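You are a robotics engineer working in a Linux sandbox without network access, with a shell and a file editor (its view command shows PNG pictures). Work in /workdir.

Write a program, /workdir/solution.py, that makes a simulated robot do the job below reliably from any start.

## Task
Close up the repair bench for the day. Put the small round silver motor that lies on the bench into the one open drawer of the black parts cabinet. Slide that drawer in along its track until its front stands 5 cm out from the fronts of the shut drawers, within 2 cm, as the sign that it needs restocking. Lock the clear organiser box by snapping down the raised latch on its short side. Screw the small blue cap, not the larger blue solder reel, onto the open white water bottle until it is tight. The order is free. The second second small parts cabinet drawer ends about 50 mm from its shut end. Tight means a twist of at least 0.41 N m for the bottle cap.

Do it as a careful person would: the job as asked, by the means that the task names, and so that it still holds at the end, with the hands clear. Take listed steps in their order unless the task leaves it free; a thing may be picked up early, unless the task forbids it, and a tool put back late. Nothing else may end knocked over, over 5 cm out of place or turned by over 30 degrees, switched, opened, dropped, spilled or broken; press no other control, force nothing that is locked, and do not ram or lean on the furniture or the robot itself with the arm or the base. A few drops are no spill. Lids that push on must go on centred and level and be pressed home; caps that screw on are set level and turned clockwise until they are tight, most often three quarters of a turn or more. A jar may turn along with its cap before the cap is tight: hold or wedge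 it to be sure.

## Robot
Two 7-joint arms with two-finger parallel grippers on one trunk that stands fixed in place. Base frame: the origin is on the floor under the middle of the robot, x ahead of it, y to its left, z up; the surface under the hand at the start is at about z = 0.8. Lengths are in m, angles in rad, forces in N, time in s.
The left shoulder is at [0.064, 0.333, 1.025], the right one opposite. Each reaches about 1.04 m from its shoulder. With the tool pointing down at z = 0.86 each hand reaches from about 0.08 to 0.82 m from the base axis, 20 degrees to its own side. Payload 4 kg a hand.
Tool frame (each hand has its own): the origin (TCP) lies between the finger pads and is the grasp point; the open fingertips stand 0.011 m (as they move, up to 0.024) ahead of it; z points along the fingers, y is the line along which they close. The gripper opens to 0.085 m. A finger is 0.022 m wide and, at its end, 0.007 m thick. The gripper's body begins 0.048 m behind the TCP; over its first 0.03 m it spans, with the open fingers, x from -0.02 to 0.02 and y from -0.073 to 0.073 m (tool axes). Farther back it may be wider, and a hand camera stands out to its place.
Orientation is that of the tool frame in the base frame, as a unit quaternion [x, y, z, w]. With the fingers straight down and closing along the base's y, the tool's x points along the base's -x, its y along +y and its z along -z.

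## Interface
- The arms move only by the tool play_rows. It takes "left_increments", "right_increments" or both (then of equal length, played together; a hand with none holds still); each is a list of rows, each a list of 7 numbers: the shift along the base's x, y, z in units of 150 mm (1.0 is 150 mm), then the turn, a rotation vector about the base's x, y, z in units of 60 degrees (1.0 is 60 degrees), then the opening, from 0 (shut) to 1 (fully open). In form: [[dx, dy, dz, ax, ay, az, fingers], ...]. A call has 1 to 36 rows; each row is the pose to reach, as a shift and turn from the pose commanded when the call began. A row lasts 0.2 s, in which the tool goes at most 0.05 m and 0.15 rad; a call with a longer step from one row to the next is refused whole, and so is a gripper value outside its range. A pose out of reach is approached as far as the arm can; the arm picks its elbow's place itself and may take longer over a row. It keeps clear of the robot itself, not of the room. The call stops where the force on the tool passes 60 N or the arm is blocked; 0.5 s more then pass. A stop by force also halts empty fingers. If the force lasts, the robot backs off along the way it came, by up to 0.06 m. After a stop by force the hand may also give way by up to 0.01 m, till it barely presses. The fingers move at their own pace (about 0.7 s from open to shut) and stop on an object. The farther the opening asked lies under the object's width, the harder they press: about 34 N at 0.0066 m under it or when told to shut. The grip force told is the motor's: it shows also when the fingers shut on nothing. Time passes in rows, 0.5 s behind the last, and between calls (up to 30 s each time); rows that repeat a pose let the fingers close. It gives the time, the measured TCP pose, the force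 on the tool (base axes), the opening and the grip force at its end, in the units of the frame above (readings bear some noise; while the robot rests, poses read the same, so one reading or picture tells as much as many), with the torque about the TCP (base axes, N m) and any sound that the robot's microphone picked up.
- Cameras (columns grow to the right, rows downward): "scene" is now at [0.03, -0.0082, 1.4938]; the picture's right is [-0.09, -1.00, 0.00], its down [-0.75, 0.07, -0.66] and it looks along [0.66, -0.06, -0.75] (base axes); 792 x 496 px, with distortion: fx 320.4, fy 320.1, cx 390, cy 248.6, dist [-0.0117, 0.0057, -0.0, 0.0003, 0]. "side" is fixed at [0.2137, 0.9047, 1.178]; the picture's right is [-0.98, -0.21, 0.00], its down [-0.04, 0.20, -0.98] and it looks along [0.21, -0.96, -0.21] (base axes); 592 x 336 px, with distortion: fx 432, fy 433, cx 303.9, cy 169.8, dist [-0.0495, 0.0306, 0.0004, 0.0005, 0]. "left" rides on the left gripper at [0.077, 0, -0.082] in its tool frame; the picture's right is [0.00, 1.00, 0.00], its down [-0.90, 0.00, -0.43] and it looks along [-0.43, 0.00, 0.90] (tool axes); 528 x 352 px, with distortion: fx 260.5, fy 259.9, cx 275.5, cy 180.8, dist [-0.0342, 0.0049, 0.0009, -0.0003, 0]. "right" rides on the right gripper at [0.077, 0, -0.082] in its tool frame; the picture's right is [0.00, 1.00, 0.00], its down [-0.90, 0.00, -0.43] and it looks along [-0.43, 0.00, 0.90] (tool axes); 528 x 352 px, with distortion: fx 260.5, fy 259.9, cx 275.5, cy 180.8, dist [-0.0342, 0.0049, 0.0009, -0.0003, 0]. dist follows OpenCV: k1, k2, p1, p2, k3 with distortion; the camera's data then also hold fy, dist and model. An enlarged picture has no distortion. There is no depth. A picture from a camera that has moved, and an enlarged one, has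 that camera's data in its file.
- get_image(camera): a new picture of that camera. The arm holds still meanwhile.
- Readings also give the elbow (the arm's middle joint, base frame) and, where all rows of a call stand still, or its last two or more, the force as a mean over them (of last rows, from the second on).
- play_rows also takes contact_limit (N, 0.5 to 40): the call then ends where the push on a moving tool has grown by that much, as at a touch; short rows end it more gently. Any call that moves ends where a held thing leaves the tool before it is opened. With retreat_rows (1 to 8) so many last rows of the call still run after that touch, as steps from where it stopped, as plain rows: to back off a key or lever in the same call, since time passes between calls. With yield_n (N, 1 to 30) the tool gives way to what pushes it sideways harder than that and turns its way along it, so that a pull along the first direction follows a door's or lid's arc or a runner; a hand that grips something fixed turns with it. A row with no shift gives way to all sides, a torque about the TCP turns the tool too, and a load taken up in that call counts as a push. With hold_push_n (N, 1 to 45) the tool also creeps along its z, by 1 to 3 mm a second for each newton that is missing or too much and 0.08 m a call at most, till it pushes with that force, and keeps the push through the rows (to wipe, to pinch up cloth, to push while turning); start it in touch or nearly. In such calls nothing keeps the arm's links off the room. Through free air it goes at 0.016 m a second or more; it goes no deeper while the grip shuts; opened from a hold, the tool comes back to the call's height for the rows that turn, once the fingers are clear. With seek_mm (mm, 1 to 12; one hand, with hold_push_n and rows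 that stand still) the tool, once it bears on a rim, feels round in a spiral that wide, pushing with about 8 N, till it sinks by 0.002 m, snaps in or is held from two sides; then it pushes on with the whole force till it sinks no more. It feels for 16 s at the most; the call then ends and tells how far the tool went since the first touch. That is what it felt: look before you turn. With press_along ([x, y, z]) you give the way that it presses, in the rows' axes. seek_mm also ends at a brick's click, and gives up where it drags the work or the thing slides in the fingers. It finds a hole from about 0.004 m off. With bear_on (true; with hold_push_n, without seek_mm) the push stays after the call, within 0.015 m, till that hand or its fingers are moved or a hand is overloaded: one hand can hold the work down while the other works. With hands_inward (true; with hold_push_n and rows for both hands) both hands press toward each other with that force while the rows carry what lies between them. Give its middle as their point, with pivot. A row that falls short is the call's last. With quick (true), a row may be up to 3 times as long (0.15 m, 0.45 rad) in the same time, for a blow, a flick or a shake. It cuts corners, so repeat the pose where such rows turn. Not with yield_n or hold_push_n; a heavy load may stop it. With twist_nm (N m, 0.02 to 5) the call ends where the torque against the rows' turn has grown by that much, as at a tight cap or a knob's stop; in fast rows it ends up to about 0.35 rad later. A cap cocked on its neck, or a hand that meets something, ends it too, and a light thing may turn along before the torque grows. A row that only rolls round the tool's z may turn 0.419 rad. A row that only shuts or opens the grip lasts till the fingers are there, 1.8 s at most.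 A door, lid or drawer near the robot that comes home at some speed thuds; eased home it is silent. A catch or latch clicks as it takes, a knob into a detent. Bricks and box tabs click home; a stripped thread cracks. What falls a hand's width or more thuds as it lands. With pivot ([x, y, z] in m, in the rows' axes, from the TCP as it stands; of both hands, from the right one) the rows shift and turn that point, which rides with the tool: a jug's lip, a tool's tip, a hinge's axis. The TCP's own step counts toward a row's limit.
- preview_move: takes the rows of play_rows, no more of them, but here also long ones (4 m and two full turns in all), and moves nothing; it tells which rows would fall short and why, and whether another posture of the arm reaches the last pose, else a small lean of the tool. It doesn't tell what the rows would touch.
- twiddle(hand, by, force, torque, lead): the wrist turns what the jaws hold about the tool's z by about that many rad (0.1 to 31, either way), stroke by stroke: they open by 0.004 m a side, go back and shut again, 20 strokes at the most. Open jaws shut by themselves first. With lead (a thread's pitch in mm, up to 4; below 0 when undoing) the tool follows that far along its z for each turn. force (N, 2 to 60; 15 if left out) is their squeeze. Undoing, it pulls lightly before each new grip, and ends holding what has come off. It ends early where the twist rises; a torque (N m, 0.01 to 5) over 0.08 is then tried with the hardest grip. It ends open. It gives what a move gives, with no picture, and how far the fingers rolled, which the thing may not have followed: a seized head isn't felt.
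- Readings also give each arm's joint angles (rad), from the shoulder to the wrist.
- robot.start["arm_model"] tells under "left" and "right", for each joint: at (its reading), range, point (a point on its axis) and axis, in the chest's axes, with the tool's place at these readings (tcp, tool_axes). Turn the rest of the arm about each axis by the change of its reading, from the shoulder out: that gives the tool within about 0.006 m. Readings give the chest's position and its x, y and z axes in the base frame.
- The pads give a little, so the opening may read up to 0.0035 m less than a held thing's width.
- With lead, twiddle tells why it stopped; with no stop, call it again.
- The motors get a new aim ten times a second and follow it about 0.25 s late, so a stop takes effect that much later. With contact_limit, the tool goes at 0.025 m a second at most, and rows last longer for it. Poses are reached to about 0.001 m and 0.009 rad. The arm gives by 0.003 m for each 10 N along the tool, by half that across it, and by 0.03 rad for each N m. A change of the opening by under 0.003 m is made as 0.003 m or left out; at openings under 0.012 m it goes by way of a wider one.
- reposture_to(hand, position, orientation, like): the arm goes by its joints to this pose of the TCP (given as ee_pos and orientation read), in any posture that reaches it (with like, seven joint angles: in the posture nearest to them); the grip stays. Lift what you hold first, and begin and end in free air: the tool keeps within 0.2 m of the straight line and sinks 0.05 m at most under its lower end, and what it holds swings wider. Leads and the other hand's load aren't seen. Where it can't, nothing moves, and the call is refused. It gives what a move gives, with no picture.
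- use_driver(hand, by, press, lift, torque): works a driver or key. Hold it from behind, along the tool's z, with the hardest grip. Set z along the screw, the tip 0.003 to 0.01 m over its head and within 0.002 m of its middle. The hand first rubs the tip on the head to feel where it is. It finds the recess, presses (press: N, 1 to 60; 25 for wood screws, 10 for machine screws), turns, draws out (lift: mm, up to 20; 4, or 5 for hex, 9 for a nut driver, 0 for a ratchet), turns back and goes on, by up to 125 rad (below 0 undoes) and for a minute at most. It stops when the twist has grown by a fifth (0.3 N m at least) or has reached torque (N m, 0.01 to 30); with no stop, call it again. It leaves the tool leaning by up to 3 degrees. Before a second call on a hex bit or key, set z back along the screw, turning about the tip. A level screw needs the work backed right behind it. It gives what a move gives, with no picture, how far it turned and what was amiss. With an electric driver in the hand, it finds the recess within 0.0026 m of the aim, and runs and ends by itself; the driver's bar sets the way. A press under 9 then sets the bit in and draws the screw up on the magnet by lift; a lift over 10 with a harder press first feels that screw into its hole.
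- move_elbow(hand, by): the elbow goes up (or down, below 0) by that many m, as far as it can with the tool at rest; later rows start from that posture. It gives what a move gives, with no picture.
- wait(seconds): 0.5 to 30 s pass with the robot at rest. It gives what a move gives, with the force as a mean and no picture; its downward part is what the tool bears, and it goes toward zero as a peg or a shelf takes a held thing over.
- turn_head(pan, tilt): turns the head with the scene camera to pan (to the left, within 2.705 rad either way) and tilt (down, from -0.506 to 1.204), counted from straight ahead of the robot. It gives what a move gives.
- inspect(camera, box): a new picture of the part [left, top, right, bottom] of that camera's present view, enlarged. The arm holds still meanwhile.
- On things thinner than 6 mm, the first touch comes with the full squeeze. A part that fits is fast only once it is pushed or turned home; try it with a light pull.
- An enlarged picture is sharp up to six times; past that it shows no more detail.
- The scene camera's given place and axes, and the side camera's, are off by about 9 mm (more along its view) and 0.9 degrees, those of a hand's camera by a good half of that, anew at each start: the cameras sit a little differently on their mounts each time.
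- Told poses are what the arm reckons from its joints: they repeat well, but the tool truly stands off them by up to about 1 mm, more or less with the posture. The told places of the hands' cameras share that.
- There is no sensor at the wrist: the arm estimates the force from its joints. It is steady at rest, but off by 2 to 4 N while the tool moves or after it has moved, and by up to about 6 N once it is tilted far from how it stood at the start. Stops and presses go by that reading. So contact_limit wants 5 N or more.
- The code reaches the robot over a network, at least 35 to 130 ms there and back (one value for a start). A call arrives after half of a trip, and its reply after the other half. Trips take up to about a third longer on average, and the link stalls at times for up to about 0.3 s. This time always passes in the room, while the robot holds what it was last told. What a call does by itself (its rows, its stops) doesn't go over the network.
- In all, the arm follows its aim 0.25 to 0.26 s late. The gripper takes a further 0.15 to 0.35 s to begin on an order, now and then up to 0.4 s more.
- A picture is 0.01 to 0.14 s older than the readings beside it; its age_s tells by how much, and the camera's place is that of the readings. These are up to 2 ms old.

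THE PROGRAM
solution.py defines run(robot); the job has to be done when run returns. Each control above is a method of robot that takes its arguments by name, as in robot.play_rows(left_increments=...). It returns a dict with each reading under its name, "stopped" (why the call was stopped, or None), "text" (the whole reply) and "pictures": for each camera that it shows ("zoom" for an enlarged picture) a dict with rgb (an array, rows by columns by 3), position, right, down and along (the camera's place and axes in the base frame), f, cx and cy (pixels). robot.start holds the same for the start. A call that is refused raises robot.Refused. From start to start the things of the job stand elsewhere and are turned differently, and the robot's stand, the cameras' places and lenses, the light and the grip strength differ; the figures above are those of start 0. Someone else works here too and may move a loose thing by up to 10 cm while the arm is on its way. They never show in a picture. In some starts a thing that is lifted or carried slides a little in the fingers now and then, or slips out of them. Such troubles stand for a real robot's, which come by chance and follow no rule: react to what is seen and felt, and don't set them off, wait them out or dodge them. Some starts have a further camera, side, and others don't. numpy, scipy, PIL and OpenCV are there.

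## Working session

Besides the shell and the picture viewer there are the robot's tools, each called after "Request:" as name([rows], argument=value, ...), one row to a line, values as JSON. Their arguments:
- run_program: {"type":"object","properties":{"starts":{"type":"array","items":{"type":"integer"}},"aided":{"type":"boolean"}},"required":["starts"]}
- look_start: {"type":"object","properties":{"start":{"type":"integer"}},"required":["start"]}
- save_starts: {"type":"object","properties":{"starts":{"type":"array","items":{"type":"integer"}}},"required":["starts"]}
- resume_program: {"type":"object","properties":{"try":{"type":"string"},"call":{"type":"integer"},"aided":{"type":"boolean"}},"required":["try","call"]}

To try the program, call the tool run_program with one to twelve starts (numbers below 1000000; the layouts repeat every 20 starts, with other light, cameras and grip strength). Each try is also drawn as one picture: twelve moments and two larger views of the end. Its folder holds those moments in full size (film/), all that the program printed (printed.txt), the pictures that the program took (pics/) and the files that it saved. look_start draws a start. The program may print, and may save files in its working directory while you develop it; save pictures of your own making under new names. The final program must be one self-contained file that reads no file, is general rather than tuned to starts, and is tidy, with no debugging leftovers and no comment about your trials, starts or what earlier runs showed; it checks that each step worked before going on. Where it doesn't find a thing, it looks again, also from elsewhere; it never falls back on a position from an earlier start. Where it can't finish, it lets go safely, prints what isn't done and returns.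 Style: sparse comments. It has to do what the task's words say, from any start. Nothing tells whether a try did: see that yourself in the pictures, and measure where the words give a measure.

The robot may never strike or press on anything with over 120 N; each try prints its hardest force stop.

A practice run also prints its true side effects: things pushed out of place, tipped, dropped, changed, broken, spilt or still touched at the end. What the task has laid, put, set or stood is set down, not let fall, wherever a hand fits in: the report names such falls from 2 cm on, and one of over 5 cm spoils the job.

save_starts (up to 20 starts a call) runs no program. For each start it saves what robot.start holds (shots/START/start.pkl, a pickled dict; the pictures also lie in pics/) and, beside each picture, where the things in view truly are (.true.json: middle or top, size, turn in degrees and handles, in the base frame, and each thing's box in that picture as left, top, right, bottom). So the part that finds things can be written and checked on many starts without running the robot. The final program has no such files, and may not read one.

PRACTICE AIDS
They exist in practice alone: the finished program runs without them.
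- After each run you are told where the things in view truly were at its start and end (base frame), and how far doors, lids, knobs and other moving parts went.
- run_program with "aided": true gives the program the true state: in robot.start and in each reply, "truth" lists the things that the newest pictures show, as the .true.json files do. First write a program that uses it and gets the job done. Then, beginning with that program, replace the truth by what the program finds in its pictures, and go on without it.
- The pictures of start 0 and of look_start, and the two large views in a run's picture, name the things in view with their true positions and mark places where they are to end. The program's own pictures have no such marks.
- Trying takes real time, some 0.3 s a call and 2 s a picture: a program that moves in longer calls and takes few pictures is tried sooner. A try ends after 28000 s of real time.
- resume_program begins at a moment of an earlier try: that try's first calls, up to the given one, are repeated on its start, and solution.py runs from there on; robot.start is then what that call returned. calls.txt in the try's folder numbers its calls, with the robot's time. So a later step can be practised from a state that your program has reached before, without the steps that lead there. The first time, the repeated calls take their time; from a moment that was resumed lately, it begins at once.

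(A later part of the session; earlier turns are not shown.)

```bash
cd /workdir; cat > truth.py <<'E'
import json,glob,pickle
def truth(s):
    T={}
    for f in glob.glob(f'shots/{s}/pics/*.true.json'):
        for t in json.load(open(f))['things']:
            T.setdefault(t['name'],t)
    return T
if __name__=='__main__':
  for s in range(20):
    T=truth(s); d=pickle.load(open(f'shots/{s}/start.pkl','rb'))
    print('---',s,d['left_ee_pos'],d['right_ee_pos'],d['head pan, tilt'],d['chest position'],list(d['pictures']))
    for n,t in sorted(T.items()):
        print('   ',n,{k:v for k,v in t.items() if k not in('name','box','tilt','moves')})
E
python3 truth.py
```

```text
--- 0 [0.3222, 0.1937, 1.2059] [0.364, -0.0944, 1.2384] [-0.094, 0.852] [0.0, 0.0, 1.0249] ['scene', 'right', 'left', 'side']
    bottle cap {'centre': [0.32, -0.04, 0.808], 'size': [0.034, 0.034, 0.016], 'yaw': -90.0, 'foot_top_z': [0.8, 0.816]}
    organiser latch {'centre': [0.597, 0.315, 0.845], 'handles': [[0.597, 0.306, 0.847]], 'axis': [-1.0, 0.0, 0.0], 'pivot': [0.597, 0.328, 0.846], 'now': 80.0, 'shut_open': [0.0, 80.0]}
    rumble motor {'centre': [0.375, 0.052, 0.81], 'size': [0.028, 0.02, 0.02], 'yaw': -94.0, 'foot_top_z': [0.8, 0.82]}
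    second second small parts cabinet drawer {'centre': [0.785, -0.282, 0.975], 'handles': [[0.702, -0.282, 0.99]], 'axis': [-1.0, 0.0, 0.0], 'now': 0.1248, 'shut_open': [0.0, 0.125]}
    second second small parts cabinet drawer inside {'top': [0.787, -0.282, 0.958], 'size': [0.083, 0.145], 'yaw': -90.0}
    water bottle {'centre': [0.442, 0.17, 0.914], 'size': [0.086, 0.086, 0.228], 'yaw': -103.0, 'foot_top_z': [0.8, 1.028]}
--- 1 [0.3157, 0.2047, 1.2061] [0.353, -0.128, 1.206] [0.108, 0.752] [-0.0, -0.0001, 1.0247] ['scene', 'right', 'left', 'side']
    bottle cap {'centre': [0.32, 0.01, 0.808], 'size': [0.034, 0.034, 0.016], 'yaw': -90.0, 'foot_top_z': [0.8, 0.816]}
    circuit board {'centre': [0.53, -0.04, 0.809], 'size': [0.09, 0.05, 0.018], 'yaw': -90.0, 'foot_top_z': [0.8, 0.818]}
    organiser latch {'centre': [0.597, 0.365, 0.845], 'handles': [[0.597, 0.356, 0.847]], 'axis': [-1.0, 0.0, 0.0], 'pivot': [0.597, 0.378, 0.846], 'now': 80.0, 'shut_open': [0.0, 80.0]}
    rear cover {'centre': [0.53, -0.18, 0.808], 'size': [0.075, 0.045, 0.016], 'yaw': -101.0, 'foot_top_z': [0.8, 0.816]}
    rumble motor {'centre': [0.423, -0.067, 0.81], 'size': [0.028, 0.02, 0.02], 'yaw': -151.0, 'foot_top_z': [0.8, 0.82]}
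    second second small parts cabinet drawer {'centre': [0.785, -0.232, 0.975], 'handles': [[0.702, -0.232, 0.99]], 'axis': [-1.0, 0.0, 0.0], 'now': 0.1248, 'shut_open': [0.0, 0.125]}
    second second small parts cabinet drawer inside {'top': [0.787, -0.232, 0.958], 'size': [0.083, 0.145], 'yaw': -90.0}
    spray bottle trigger {'centre': [0.615, -0.388, 1.025], 'handles': [[0.615, -0.382, 1.02]], 'axis': [-1.0, 0.0, 0.0], 'pivot': [0.615, -0.393, 1.048], 'now': -0.0, 'shut_open': [0.0, 20.0]}
    water bottle {'centre': [0.555, 0.224, 0.914], 'size': [0.086, 0.086, 0.228], 'yaw': -167.0, 'foot_top_z': [0.8, 1.028]}
--- 2 [0.3312, 0.1778, 1.2063] [0.3696, -0.0674, 1.2296] [0.251, 0.806] [-0.0001, 0.0001, 1.0248] ['scene', 'right', 'left', 'side']
    bottle cap {'centre': [0.37, 0.01, 0.808], 'size': [0.034, 0.034, 0.016], 'yaw': -90.0, 'foot_top_z': [0.8, 0.816]}
    organiser latch {'centre': [0.647, 0.365, 0.845], 'handles': [[0.647, 0.356, 0.847]], 'axis': [-1.0, 0.0, 0.0], 'pivot': [0.647, 0.378, 0.846], 'now': 80.0, 'shut_open': [0.0, 80.0]}
    rumble motor {'centre': [0.465, -0.201, 0.81], 'size': [0.028, 0.02, 0.02], 'yaw': 159.0, 'foot_top_z': [0.8, 0.82]}
    second second small parts cabinet drawer {'centre': [0.835, -0.232, 0.975], 'handles': [[0.752, -0.232, 0.99]], 'axis': [-1.0, 0.0, 0.0], 'now': 0.1248, 'shut_open': [0.0, 0.125]}
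    second second small parts cabinet drawer inside {'top': [0.837, -0.232, 0.958], 'size': [0.083, 0.145], 'yaw': -90.0}
    water bottle {'centre': [0.413, 0.336, 0.914], 'size': [0.086, 0.086, 0.228], 'yaw': 168.0, 'foot_top_z': [0.8, 1.028]}
--- 3 [0.3381, 0.1641, 1.2059] [0.365, -0.0908, 1.2064] [-0.058, 0.77] [-0.0002, -0.0002, 1.0248] ['scene', 'right', 'left', 'side']
    bottle cap {'centre': [0.37, -0.04, 0.808], 'size': [0.034, 0.034, 0.016], 'yaw': -90.0, 'foot_top_z': [0.8, 0.816]}
    organiser latch {'centre': [0.647, 0.315, 0.845], 'handles': [[0.647, 0.306, 0.847]], 'axis': [-1.0, 0.0, 0.0], 'pivot': [0.647, 0.328, 0.846], 'now': 80.0, 'shut_open': [0.0, 80.0]}
    rumble motor {'centre': [0.327, 0.058, 0.81], 'size': [0.028, 0.02, 0.02], 'yaw': 28.0, 'foot_top_z': [0.8, 0.82]}
    second second small parts cabinet drawer {'centre': [0.835, -0.281, 0.975], 'handles': [[0.752, -0.281, 0.99]], 'axis': [-1.0, 0.0, 0.0], 'now': 0.1248, 'shut_open': [0.0, 0.125]}
    second second small parts cabinet drawer inside {'top': [0.837, -0.281, 0.958], 'size': [0.083, 0.145], 'yaw': -90.0}
    water bottle {'centre': [0.568, 0.185, 0.914], 'size': [0.086, 0.086, 0.228], 'yaw': 89.0, 'foot_top_z': [0.8, 1.028]}
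--- 4 [0.3366, 0.1673, 1.2061] [0.3582, -0.1145, 1.2058] [-0.143, 0.899] [0.0002, 0.0001, 1.0246] ['scene', 'right', 'left', 'side']
    bottle cap {'centre': [0.32, -0.04, 0.808], 'size': [0.034, 0.034, 0.016], 'yaw': -90.0, 'foot_top_z': [0.8, 0.816]}
    circuit board {'centre': [0.53, -0.09, 0.809], 'size': [0.09, 0.05, 0.018], 'yaw': -90.0, 'foot_top_z': [0.8, 0.818]}
    organiser latch {'centre': [0.597, 0.315, 0.845], 'handles': [[0.597, 0.306, 0.847]], 'axis': [-1.0, 0.0, 0.0], 'pivot': [0.597, 0.328, 0.846], 'now': 80.0, 'shut_open': [0.0, 80.0]}
    rumble motor {'centre': [0.39, -0.138, 0.81], 'size': [0.028, 0.02, 0.02], 'yaw': 153.0, 'foot_top_z': [0.8, 0.82]}
    second second small parts cabinet drawer {'centre': [0.785, -0.282, 0.975], 'handles': [[0.702, -0.282, 0.99]], 'axis': [-1.0, 0.0, 0.0], 'now': 0.1248, 'shut_open': [0.0, 0.125]}
    water bottle {'centre': [0.334, 0.083, 0.914], 'size': [0.086, 0.086, 0.228], 'yaw': -71.0, 'foot_top_z': [0.8, 1.028]}
--- 5 [0.3499, 0.1381, 1.2062] [0.3344, -0.1723, 1.2058] [-0.075, 0.855] [0.0001, -0.0001, 1.0247] ['scene', 'right', 'left', 'side']
    bottle cap {'centre': [0.32, -0.04, 0.808], 'size': [0.034, 0.034, 0.016], 'yaw': -90.0, 'foot_top_z': [0.8, 0.816]}
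    organiser latch {'centre': [0.597, 0.315, 0.845], 'handles': [[0.597, 0.306, 0.847]], 'axis': [-1.0, 0.0, 0.0], 'pivot': [0.597, 0.328, 0.846], 'now': 80.0, 'shut_open': [0.0, 80.0]}
    rear cover {'centre': [0.53, -0.23, 0.808], 'size': [0.075, 0.045, 0.016], 'yaw': -101.0, 'foot_top_z': [0.8, 0.816]}
    rumble motor {'centre': [0.401, -0.424, 0.81], 'size': [0.028, 0.02, 0.02], 'yaw': -145.0, 'foot_top_z': [0.8, 0.82]}
    second second small parts cabinet drawer {'centre': [0.785, -0.281, 0.975], 'handles': [[0.702, -0.281, 0.99]], 'axis': [-1.0, 0.0, 0.0], 'now': 0.1248, 'shut_open': [0.0, 0.125]}
    second second small parts cabinet drawer inside {'top': [0.787, -0.281, 0.958], 'size': [0.083, 0.145], 'yaw': -90.0}
    water bottle {'centre': [0.491, 0.156, 0.914], 'size': [0.086, 0.086, 0.228], 'yaw': -172.0, 'foot_top_z': [0.8, 1.028]}
--- 6 [0.3341, 0.1725, 1.206] [0.3699, -0.0679, 1.2056] [0.269, 0.799] [-0.0002, -0.0, 1.0246] ['scene', 'right', 'left', 'side']
    bottle cap {'centre': [0.32, -0.04, 0.808], 'size': [0.034, 0.034, 0.016], 'yaw': -90.0, 'foot_top_z': [0.8, 0.816]}
    circuit board {'centre': [0.53, -0.09, 0.809], 'size': [0.09, 0.05, 0.018], 'yaw': -90.0, 'foot_top_z': [0.8, 0.818]}
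    organiser latch {'centre': [0.597, 0.315, 0.845], 'handles': [[0.597, 0.306, 0.847]], 'axis': [-1.0, 0.0, 0.0], 'pivot': [0.597, 0.328, 0.846], 'now': 80.0, 'shut_open': [0.0, 80.0]}
    rumble motor {'centre': [0.473, -0.034, 0.81], 'size': [0.028, 0.02, 0.02], 'yaw': -178.0, 'foot_top_z': [0.8, 0.82]}
    second second small parts cabinet drawer {'centre': [0.785, -0.281, 0.975], 'handles': [[0.702, -0.281, 0.99]], 'axis': [-1.0, 0.0, 0.0], 'now': 0.1248, 'shut_open': [0.0, 0.125]}
    second second small parts cabinet drawer inside {'top': [0.787, -0.281, 0.958], 'size': [0.083, 0.145], 'yaw': -90.0}
    water bottle {'centre': [0.276, 0.333, 0.914], 'size': [0.086, 0.086, 0.228], 'yaw': 129.0, 'foot_top_z': [0.8, 1.028]}
--- 7 [0.3466, 0.1475, 1.206] [0.3543, -0.1257, 1.2061] [-0.29, 0.771] [-0.0001, 0.0, 1.0247] ['scene', 'right', 'left', 'side']
    bottle cap {'centre': [0.37, -0.04, 0.808], 'size': [0.034, 0.034, 0.016], 'yaw': -90.0, 'foot_top_z': [0.8, 0.816]}
    rumble motor {'centre': [0.334, -0.257, 0.81], 'size': [0.028, 0.02, 0.02], 'yaw': -65.0, 'foot_top_z': [0.8, 0.82]}
    second second small parts cabinet drawer {'centre': [0.835, -0.282, 0.975], 'handles': [[0.752, -0.282, 0.99]], 'axis': [-1.0, 0.0, 0.0], 'now': 0.1248, 'shut_open': [0.0, 0.125]}
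    second second small parts cabinet drawer inside {'top': [0.837, -0.282, 0.958], 'size': [0.083, 0.145], 'yaw': -90.0}
    water bottle {'centre': [0.537, 0.161, 0.914], 'size': [0.086, 0.086, 0.228], 'yaw': 30.0, 'foot_top_z': [0.8, 1.028]}
--- 8 [0.3611, 0.1064, 1.206] [0.3401, -0.16, 1.2061] [-0.152, 0.85] [-0.0, 0.0001, 1.0248] ['scene', 'right', 'left', 'side']
    bottle cap {'centre': [0.32, -0.09, 0.808], 'size': [0.034, 0.034, 0.016], 'yaw': -90.0, 'foot_top_z': [0.8, 0.816]}
    circuit board {'centre': [0.53, -0.14, 0.809], 'size': [0.09, 0.05, 0.018], 'yaw': -90.0, 'foot_top_z': [0.8, 0.818]}
    organiser latch {'centre': [0.597, 0.265, 0.845], 'handles': [[0.597, 0.256, 0.847]], 'axis': [-1.0, 0.0, 0.0], 'pivot': [0.597, 0.278, 0.846], 'now': 80.0, 'shut_open': [0.0, 80.0]}
    rumble motor {'centre': [0.285, -0.424, 0.81], 'size': [0.028, 0.02, 0.02], 'yaw': -167.0, 'foot_top_z': [0.8, 0.82]}
    second second small parts cabinet drawer {'centre': [0.785, -0.332, 0.975], 'handles': [[0.702, -0.332, 0.99]], 'axis': [-1.0, 0.0, 0.0], 'now': 0.1248, 'shut_open': [0.0, 0.125]}
    second second small parts cabinet drawer inside {'top': [0.787, -0.332, 0.958], 'size': [0.083, 0.145], 'yaw': -90.0}
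    water bottle {'centre': [0.349, 0.118, 0.914], 'size': [0.086, 0.086, 0.228], 'yaw': -154.0, 'foot_top_z': [0.8, 1.028]}
--- 9 [0.3582, 0.1148, 1.2058] [0.3508, -0.1362, 1.206] [0.058, 0.925] [0.0001, -0.0001, 1.0248] ['scene', 'right', 'left', 'side']
    bottle cap {'centre': [0.27, -0.04, 0.808], 'size': [0.034, 0.034, 0.016], 'yaw': -90.0, 'foot_top_z': [0.8, 0.816]}
    circuit board {'centre': [0.48, -0.09, 0.809], 'size': [0.09, 0.05, 0.018], 'yaw': -90.0, 'foot_top_z': [0.8, 0.818]}
    organiser latch {'centre': [0.547, 0.315, 0.845], 'handles': [[0.547, 0.306, 0.847]], 'axis': [-1.0, 0.0, 0.0], 'pivot': [0.547, 0.328, 0.846], 'now': 80.0, 'shut_open': [0.0, 80.0]}
    rear cover {'centre': [0.48, -0.23, 0.808], 'size': [0.075, 0.045, 0.016], 'yaw': -101.0, 'foot_top_z': [0.8, 0.816]}
    rumble motor {'centre': [0.239, -0.392, 0.81], 'size': [0.028, 0.02, 0.02], 'yaw': 90.0, 'foot_top_z': [0.8, 0.82]}
    second second small parts cabinet drawer {'centre': [0.735, -0.282, 0.975], 'handles': [[0.652, -0.282, 0.99]], 'axis': [-1.0, 0.0, 0.0], 'now': 0.1248, 'shut_open': [0.0, 0.125]}
    second second small parts cabinet drawer inside {'top': [0.737, -0.282, 0.958], 'size': [0.083, 0.145], 'yaw': -90.0}
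    spray bottle trigger {'centre': [0.565, -0.438, 1.025], 'handles': [[0.565, -0.432, 1.02]], 'axis': [-1.0, 0.0, 0.0], 'pivot': [0.565, -0.443, 1.048], 'now': -0.0, 'shut_open': [0.0, 20.0]}
    water bottle {'centre': [0.378, 0.007, 0.914], 'size': [0.086, 0.086, 0.228], 'yaw': 110.0, 'foot_top_z': [0.8, 1.028]}
--- 10 [0.3427, 0.1551, 1.2058] [0.3484, -0.1417, 1.236] [0.138, 0.799] [-0.0001, -0.0001, 1.025] ['scene', 'right', 'left', 'side']
    bottle cap {'centre': [0.32, -0.09, 0.808], 'size': [0.034, 0.034, 0.016], 'yaw': -90.0, 'foot_top_z': [0.8, 0.816]}
    organiser latch {'centre': [0.597, 0.265, 0.845], 'handles': [[0.597, 0.256, 0.847]], 'axis': [-1.0, 0.0, 0.0], 'pivot': [0.597, 0.278, 0.846], 'now': 80.0, 'shut_open': [0.0, 80.0]}
    rumble motor {'centre': [0.331, -0.014, 0.81], 'size': [0.028, 0.02, 0.02], 'yaw': -40.0, 'foot_top_z': [0.8, 0.82]}
    second second small parts cabinet drawer {'centre': [0.785, -0.332, 0.975], 'handles': [[0.702, -0.332, 0.99]], 'axis': [-1.0, 0.0, 0.0], 'now': 0.1248, 'shut_open': [0.0, 0.125]}
    second second small parts cabinet drawer inside {'top': [0.787, -0.332, 0.958], 'size': [0.083, 0.145], 'yaw': -90.0}
    water bottle {'centre': [0.36, 0.169, 0.914], 'size': [0.086, 0.086, 0.228], 'yaw': -122.0, 'foot_top_z': [0.8, 1.028]}
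--- 11 [0.3586, 0.1131, 1.2061] [0.3515, -0.1345, 1.2421] [-0.033, 0.848] [-0.0, 0.0001, 1.0249] ['scene', 'right', 'left', 'side']
    bottle cap {'centre': [0.37, -0.09, 0.808], 'size': [0.034, 0.034, 0.016], 'yaw': -90.0, 'foot_top_z': [0.8, 0.816]}
    organiser latch {'centre': [0.647, 0.265, 0.845], 'handles': [[0.647, 0.256, 0.847]], 'axis': [-1.0, 0.0, 0.0], 'pivot': [0.647, 0.278, 0.846], 'now': 80.0, 'shut_open': [0.0, 80.0]}
    rumble motor {'centre': [0.471, -0.286, 0.81], 'size': [0.028, 0.02, 0.02], 'yaw': -62.0, 'foot_top_z': [0.8, 0.82]}
    second second small parts cabinet drawer {'centre': [0.835, -0.332, 0.975], 'handles': [[0.752, -0.332, 0.99]], 'axis': [-1.0, 0.0, 0.0], 'now': 0.1248, 'shut_open': [0.0, 0.125]}
    second second small parts cabinet drawer inside {'top': [0.837, -0.332, 0.958], 'size': [0.083, 0.145], 'yaw': -90.0}
    water bottle {'centre': [0.384, 0.163, 0.914], 'size': [0.086, 0.086, 0.228], 'yaw': -161.0, 'foot_top_z': [0.8, 1.028]}
--- 12 [0.3428, 0.1549, 1.2327] [0.3606, -0.1069, 1.2421] [-0.005, 0.869] [0.0001, -0.0001, 1.0249] ['scene', 'right', 'left', 'side']
    bottle cap {'centre': [0.32, -0.04, 0.808], 'size': [0.034, 0.034, 0.016], 'yaw': -90.0, 'foot_top_z': [0.8, 0.816]}
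    organiser latch {'centre': [0.597, 0.315, 0.845], 'handles': [[0.597, 0.306, 0.847]], 'axis': [-1.0, 0.0, 0.0], 'pivot': [0.597, 0.328, 0.846], 'now': 80.0, 'shut_open': [0.0, 80.0]}
    rumble motor {'centre': [0.26, -0.242, 0.81], 'size': [0.028, 0.02, 0.02], 'yaw': -90.0, 'foot_top_z': [0.8, 0.82]}
    second second small parts cabinet drawer {'centre': [0.785, -0.282, 0.975], 'handles': [[0.702, -0.282, 0.99]], 'axis': [-1.0, 0.0, 0.0], 'now': 0.1248, 'shut_open': [0.0, 0.125]}
    second second small parts cabinet drawer inside {'top': [0.787, -0.282, 0.958], 'size': [0.083, 0.145], 'yaw': -90.0}
    water bottle {'centre': [0.392, 0.288, 0.914], 'size': [0.086, 0.086, 0.228], 'yaw': 136.0, 'foot_top_z': [0.8, 1.028]}
--- 13 [0.3403, 0.1585, 1.2323] [0.3502, -0.1369, 1.2058] [-0.106, 0.867] [-0.0002, -0.0, 1.0248] ['scene', 'right', 'left', 'side']
    bottle cap {'centre': [0.37, 0.01, 0.808], 'size': [0.034, 0.034, 0.016], 'yaw': -90.0, 'foot_top_z': [0.8, 0.816]}
    organiser latch {'centre': [0.647, 0.365, 0.845], 'handles': [[0.647, 0.356, 0.847]], 'axis': [-1.0, 0.0, 0.0], 'pivot': [0.647, 0.378, 0.846], 'now': 80.0, 'shut_open': [0.0, 80.0]}
    rumble motor {'centre': [0.273, -0.317, 0.81], 'size': [0.028, 0.02, 0.02], 'yaw': 180.0, 'foot_top_z': [0.8, 0.82]}
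    second second small parts cabinet drawer {'centre': [0.835, -0.232, 0.975], 'handles': [[0.752, -0.232, 0.99]], 'axis': [-1.0, 0.0, 0.0], 'now': 0.1248, 'shut_open': [0.0, 0.125]}
    second second small parts cabinet drawer inside {'top': [0.837, -0.232, 0.958], 'size': [0.083, 0.145], 'yaw': -90.0}
    spray bottle trigger {'centre': [0.665, -0.388, 1.025], 'handles': [[0.665, -0.382, 1.02]], 'axis': [-1.0, 0.0, 0.0], 'pivot': [0.665, -0.393, 1.048], 'now': -0.0, 'shut_open': [0.0, 20.0]}
    water bottle {'centre': [0.413, 0.264, 0.914], 'size': [0.086, 0.086, 0.228], 'yaw': -166.0, 'foot_top_z': [0.8, 1.028]}
--- 14 [0.3589, 0.1122, 1.2058] [0.3568, -0.1187, 1.2335] [0.098, 0.864] [-0.0, -0.0, 1.0248] ['scene', 'right', 'left', 'side']
    bottle cap {'centre': [0.32, -0.04, 0.808], 'size': [0.034, 0.034, 0.016], 'yaw': -90.0, 'foot_top_z': [0.8, 0.816]}
    circuit board {'centre': [0.53, 0.04, 0.809], 'size': [0.09, 0.05, 0.018], 'yaw': -82.0, 'foot_top_z': [0.8, 0.818]}
    organiser latch {'centre': [0.597, 0.315, 0.845], 'handles': [[0.597, 0.306, 0.847]], 'axis': [-1.0, 0.0, 0.0], 'pivot': [0.597, 0.328, 0.846], 'now': 80.0, 'shut_open': [0.0, 80.0]}
    rumble motor {'centre': [0.363, -0.248, 0.81], 'size': [0.028, 0.02, 0.02], 'yaw': 169.0, 'foot_top_z': [0.8, 0.82]}
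    second second small parts cabinet drawer {'centre': [0.785, -0.282, 0.975], 'handles': [[0.702, -0.282, 0.99]], 'axis': [-1.0, 0.0, 0.0], 'now': 0.1248, 'shut_open': [0.0, 0.125]}
    water bottle {'centre': [0.299, 0.052, 0.914], 'size': [0.086, 0.086, 0.228], 'yaw': 157.0, 'foot_top_z': [0.8, 1.028]}
--- 15 [0.3508, 0.1363, 1.2446] [0.3649, -0.092, 1.2062] [0.255, 0.983] [-0.0, -0.0001, 1.0249] ['scene', 'right', 'left', 'side']
    bottle cap {'centre': [0.37, -0.04, 0.808], 'size': [0.034, 0.034, 0.016], 'yaw': -90.0, 'foot_top_z': [0.8, 0.816]}
    organiser latch {'centre': [0.647, 0.315, 0.845], 'handles': [[0.647, 0.306, 0.847]], 'axis': [-1.0, 0.0, 0.0], 'pivot': [0.647, 0.328, 0.846], 'now': 80.0, 'shut_open': [0.0, 80.0]}
    rumble motor {'centre': [0.382, -0.306, 0.81], 'size': [0.028, 0.02, 0.02], 'yaw': -31.0, 'foot_top_z': [0.8, 0.82]}
    second second small parts cabinet drawer {'centre': [0.835, -0.281, 0.975], 'handles': [[0.752, -0.281, 0.99]], 'axis': [-1.0, 0.0, 0.0], 'now': 0.1248, 'shut_open': [0.0, 0.125]}
    second second small parts cabinet drawer inside {'top': [0.837, -0.281, 0.958], 'size': [0.083, 0.145], 'yaw': -90.0}
    water bottle {'centre': [0.389, 0.325, 0.914], 'size': [0.086, 0.086, 0.228], 'yaw': 97.0, 'foot_top_z': [0.8, 1.028]}
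--- 16 [0.334, 0.1737, 1.206] [0.3457, -0.1487, 1.2065] [-0.168, 0.805] [-0.0, -0.0, 1.0248] ['scene', 'right', 'left', 'side']
    bottle cap {'centre': [0.32, -0.04, 0.808], 'size': [0.034, 0.034, 0.016], 'yaw': -90.0, 'foot_top_z': [0.8, 0.816]}
    circuit board {'centre': [0.53, -0.09, 0.809], 'size': [0.09, 0.05, 0.018], 'yaw': -90.0, 'foot_top_z': [0.8, 0.818]}
    organiser latch {'centre': [0.597, 0.315, 0.845], 'handles': [[0.597, 0.306, 0.847]], 'axis': [-1.0, 0.0, 0.0], 'pivot': [0.597, 0.328, 0.846], 'now': 80.0, 'shut_open': [0.0, 80.0]}
    rear cover {'centre': [0.53, -0.23, 0.808], 'size': [0.075, 0.045, 0.016], 'yaw': -101.0, 'foot_top_z': [0.8, 0.816]}
    rumble motor {'centre': [0.373, -0.02, 0.81], 'size': [0.028, 0.02, 0.02], 'yaw': 58.0, 'foot_top_z': [0.8, 0.82]}
    second second small parts cabinet drawer {'centre': [0.785, -0.282, 0.975], 'handles': [[0.702, -0.282, 0.99]], 'axis': [-1.0, 0.0, 0.0], 'now': 0.1248, 'shut_open': [0.0, 0.125]}
    spray bottle trigger {'centre': [0.615, -0.438, 1.025], 'handles': [[0.615, -0.432, 1.02]], 'axis': [-1.0, 0.0, 0.0], 'pivot': [0.615, -0.443, 1.048], 'now': -0.0, 'shut_open': [0.0, 20.0]}
    water bottle {'centre': [0.428, 0.095, 0.914], 'size': [0.086, 0.086, 0.228], 'yaw': -166.0, 'foot_top_z': [0.8, 1.028]}
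--- 17 [0.3527, 0.131, 1.2436] [0.3196, -0.1991, 1.2056] [-0.286, 0.86] [0.0001, 0.0001, 1.0249] ['scene', 'right', 'left', 'side']
    bottle cap {'centre': [0.27, -0.09, 0.808], 'size': [0.034, 0.034, 0.016], 'yaw': -90.0, 'foot_top_z': [0.8, 0.816]}
    circuit board {'centre': [0.48, -0.14, 0.809], 'size': [0.09, 0.05, 0.018], 'yaw': -90.0, 'foot_top_z': [0.8, 0.818]}
    organiser latch {'centre': [0.547, 0.265, 0.845], 'handles': [[0.547, 0.256, 0.847]], 'axis': [-1.0, 0.0, 0.0], 'pivot': [0.547, 0.278, 0.846], 'now': 80.0, 'shut_open': [0.0, 80.0]}
    rear cover {'centre': [0.48, -0.28, 0.808], 'size': [0.075, 0.045, 0.016], 'yaw': -101.0, 'foot_top_z': [0.8, 0.816]}
    rumble motor {'centre': [0.224, -0.063, 0.81], 'size': [0.028, 0.02, 0.02], 'yaw': 157.0, 'foot_top_z': [0.8, 0.82]}
    second second small parts cabinet drawer {'centre': [0.735, -0.332, 0.975], 'handles': [[0.652, -0.332, 0.99]], 'axis': [-1.0, 0.0, 0.0], 'now': 0.1248, 'shut_open': [0.0, 0.125]}
    second second small parts cabinet drawer inside {'top': [0.737, -0.332, 0.958], 'size': [0.083, 0.145], 'yaw': -90.0}
    spray bottle trigger {'centre': [0.565, -0.488, 1.025], 'handles': [[0.565, -0.482, 1.02]], 'axis': [-1.0, 0.0, 0.0], 'pivot': [0.565, -0.493, 1.048], 'now': -0.0, 'shut_open': [0.0, 20.0]}
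    water bottle {'centre': [0.342, 0.012, 0.914], 'size': [0.086, 0.086, 0.228], 'yaw': 156.0, 'foot_top_z': [0.8, 1.028]}
--- 18 [0.3239, 0.1924, 1.2063] [0.3623, -0.102, 1.2063] [0.222, 0.929] [-0.0001, 0.0001, 1.0247] ['scene', 'right', 'left', 'side']
    bottle cap {'centre': [0.32, -0.04, 0.808], 'size': [0.034, 0.034, 0.016], 'yaw': -90.0, 'foot_top_z': [0.8, 0.816]}
    circuit board {'centre': [0.53, -0.09, 0.809], 'size': [0.09, 0.05, 0.018], 'yaw': -90.0, 'foot_top_z': [0.8, 0.818]}
    organiser latch {'centre': [0.597, 0.315, 0.845], 'handles': [[0.597, 0.306, 0.847]], 'axis': [-1.0, 0.0, 0.0], 'pivot': [0.597, 0.328, 0.846], 'now': 80.0, 'shut_open': [0.0, 80.0]}
    rumble motor {'centre': [0.249, -0.229, 0.81], 'size': [0.028, 0.02, 0.02], 'yaw': 165.0, 'foot_top_z': [0.8, 0.82]}
    second second small parts cabinet drawer {'centre': [0.785, -0.282, 0.975], 'handles': [[0.702, -0.282, 0.99]], 'axis': [-1.0, 0.0, 0.0], 'now': 0.1248, 'shut_open': [0.0, 0.125]}
    second second small parts cabinet drawer inside {'top': [0.787, -0.282, 0.958], 'size': [0.083, 0.145], 'yaw': -90.0}
    water bottle {'centre': [0.249, 0.24, 0.914], 'size': [0.086, 0.086, 0.228], 'yaw': 69.0, 'foot_top_z': [0.8, 1.028]}
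--- 19 [0.3398, 0.1634, 1.2266] [0.3475, -0.1437, 1.2061] [0.047, 0.853] [0.0001, 0.0001, 1.0247] ['scene', 'right', 'left', 'side']
    bottle cap {'centre': [0.37, -0.04, 0.808], 'size': [0.034, 0.034, 0.016], 'yaw': -90.0, 'foot_top_z': [0.8, 0.816]}
    organiser latch {'centre': [0.647, 0.315, 0.845], 'handles': [[0.647, 0.306, 0.847]], 'axis': [-1.0, 0.0, 0.0], 'pivot': [0.647, 0.328, 0.846], 'now': 80.0, 'shut_open': [0.0, 80.0]}
    rumble motor {'centre': [0.404, -0.254, 0.81], 'size': [0.028, 0.02, 0.02], 'yaw': 151.0, 'foot_top_z': [0.8, 0.82]}
    second second small parts cabinet drawer {'centre': [0.835, -0.282, 0.975], 'handles': [[0.752, -0.282, 0.99]], 'axis': [-1.0, 0.0, 0.0], 'now': 0.1248, 'shut_open': [0.0, 0.125]}
    second second small parts cabinet drawer inside {'top': [0.837, -0.282, 0.958], 'size': [0.083, 0.145], 'yaw': -90.0}
    water bottle {'centre': [0.309, 0.046, 0.914], 'size': [0.086, 0.086, 0.228], 'yaw': -154.0, 'foot_top_z': [0.8, 1.028]}
```

```bash
cd /workdir; python3 -c "
import cv2,numpy as np
for k in range(4):
    ims=[cv2.imread(f'shots/{s}/pics/000_scene.png') for s in range(k*6,min(20,k*6+6))]
    for i,im in enumerate(ims): cv2.putText(im,str(k*6+i),(10,30),0,1,(0,0,255),2)
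    while len(ims)<6: ims.append(ims[0]*0)
    cv2.imwrite(f'pics/sc{k}.png',np.vstack([np.hstack(ims[i:i+2]) for i in (0,2,4)]))
"
```

```text
(no output)
```

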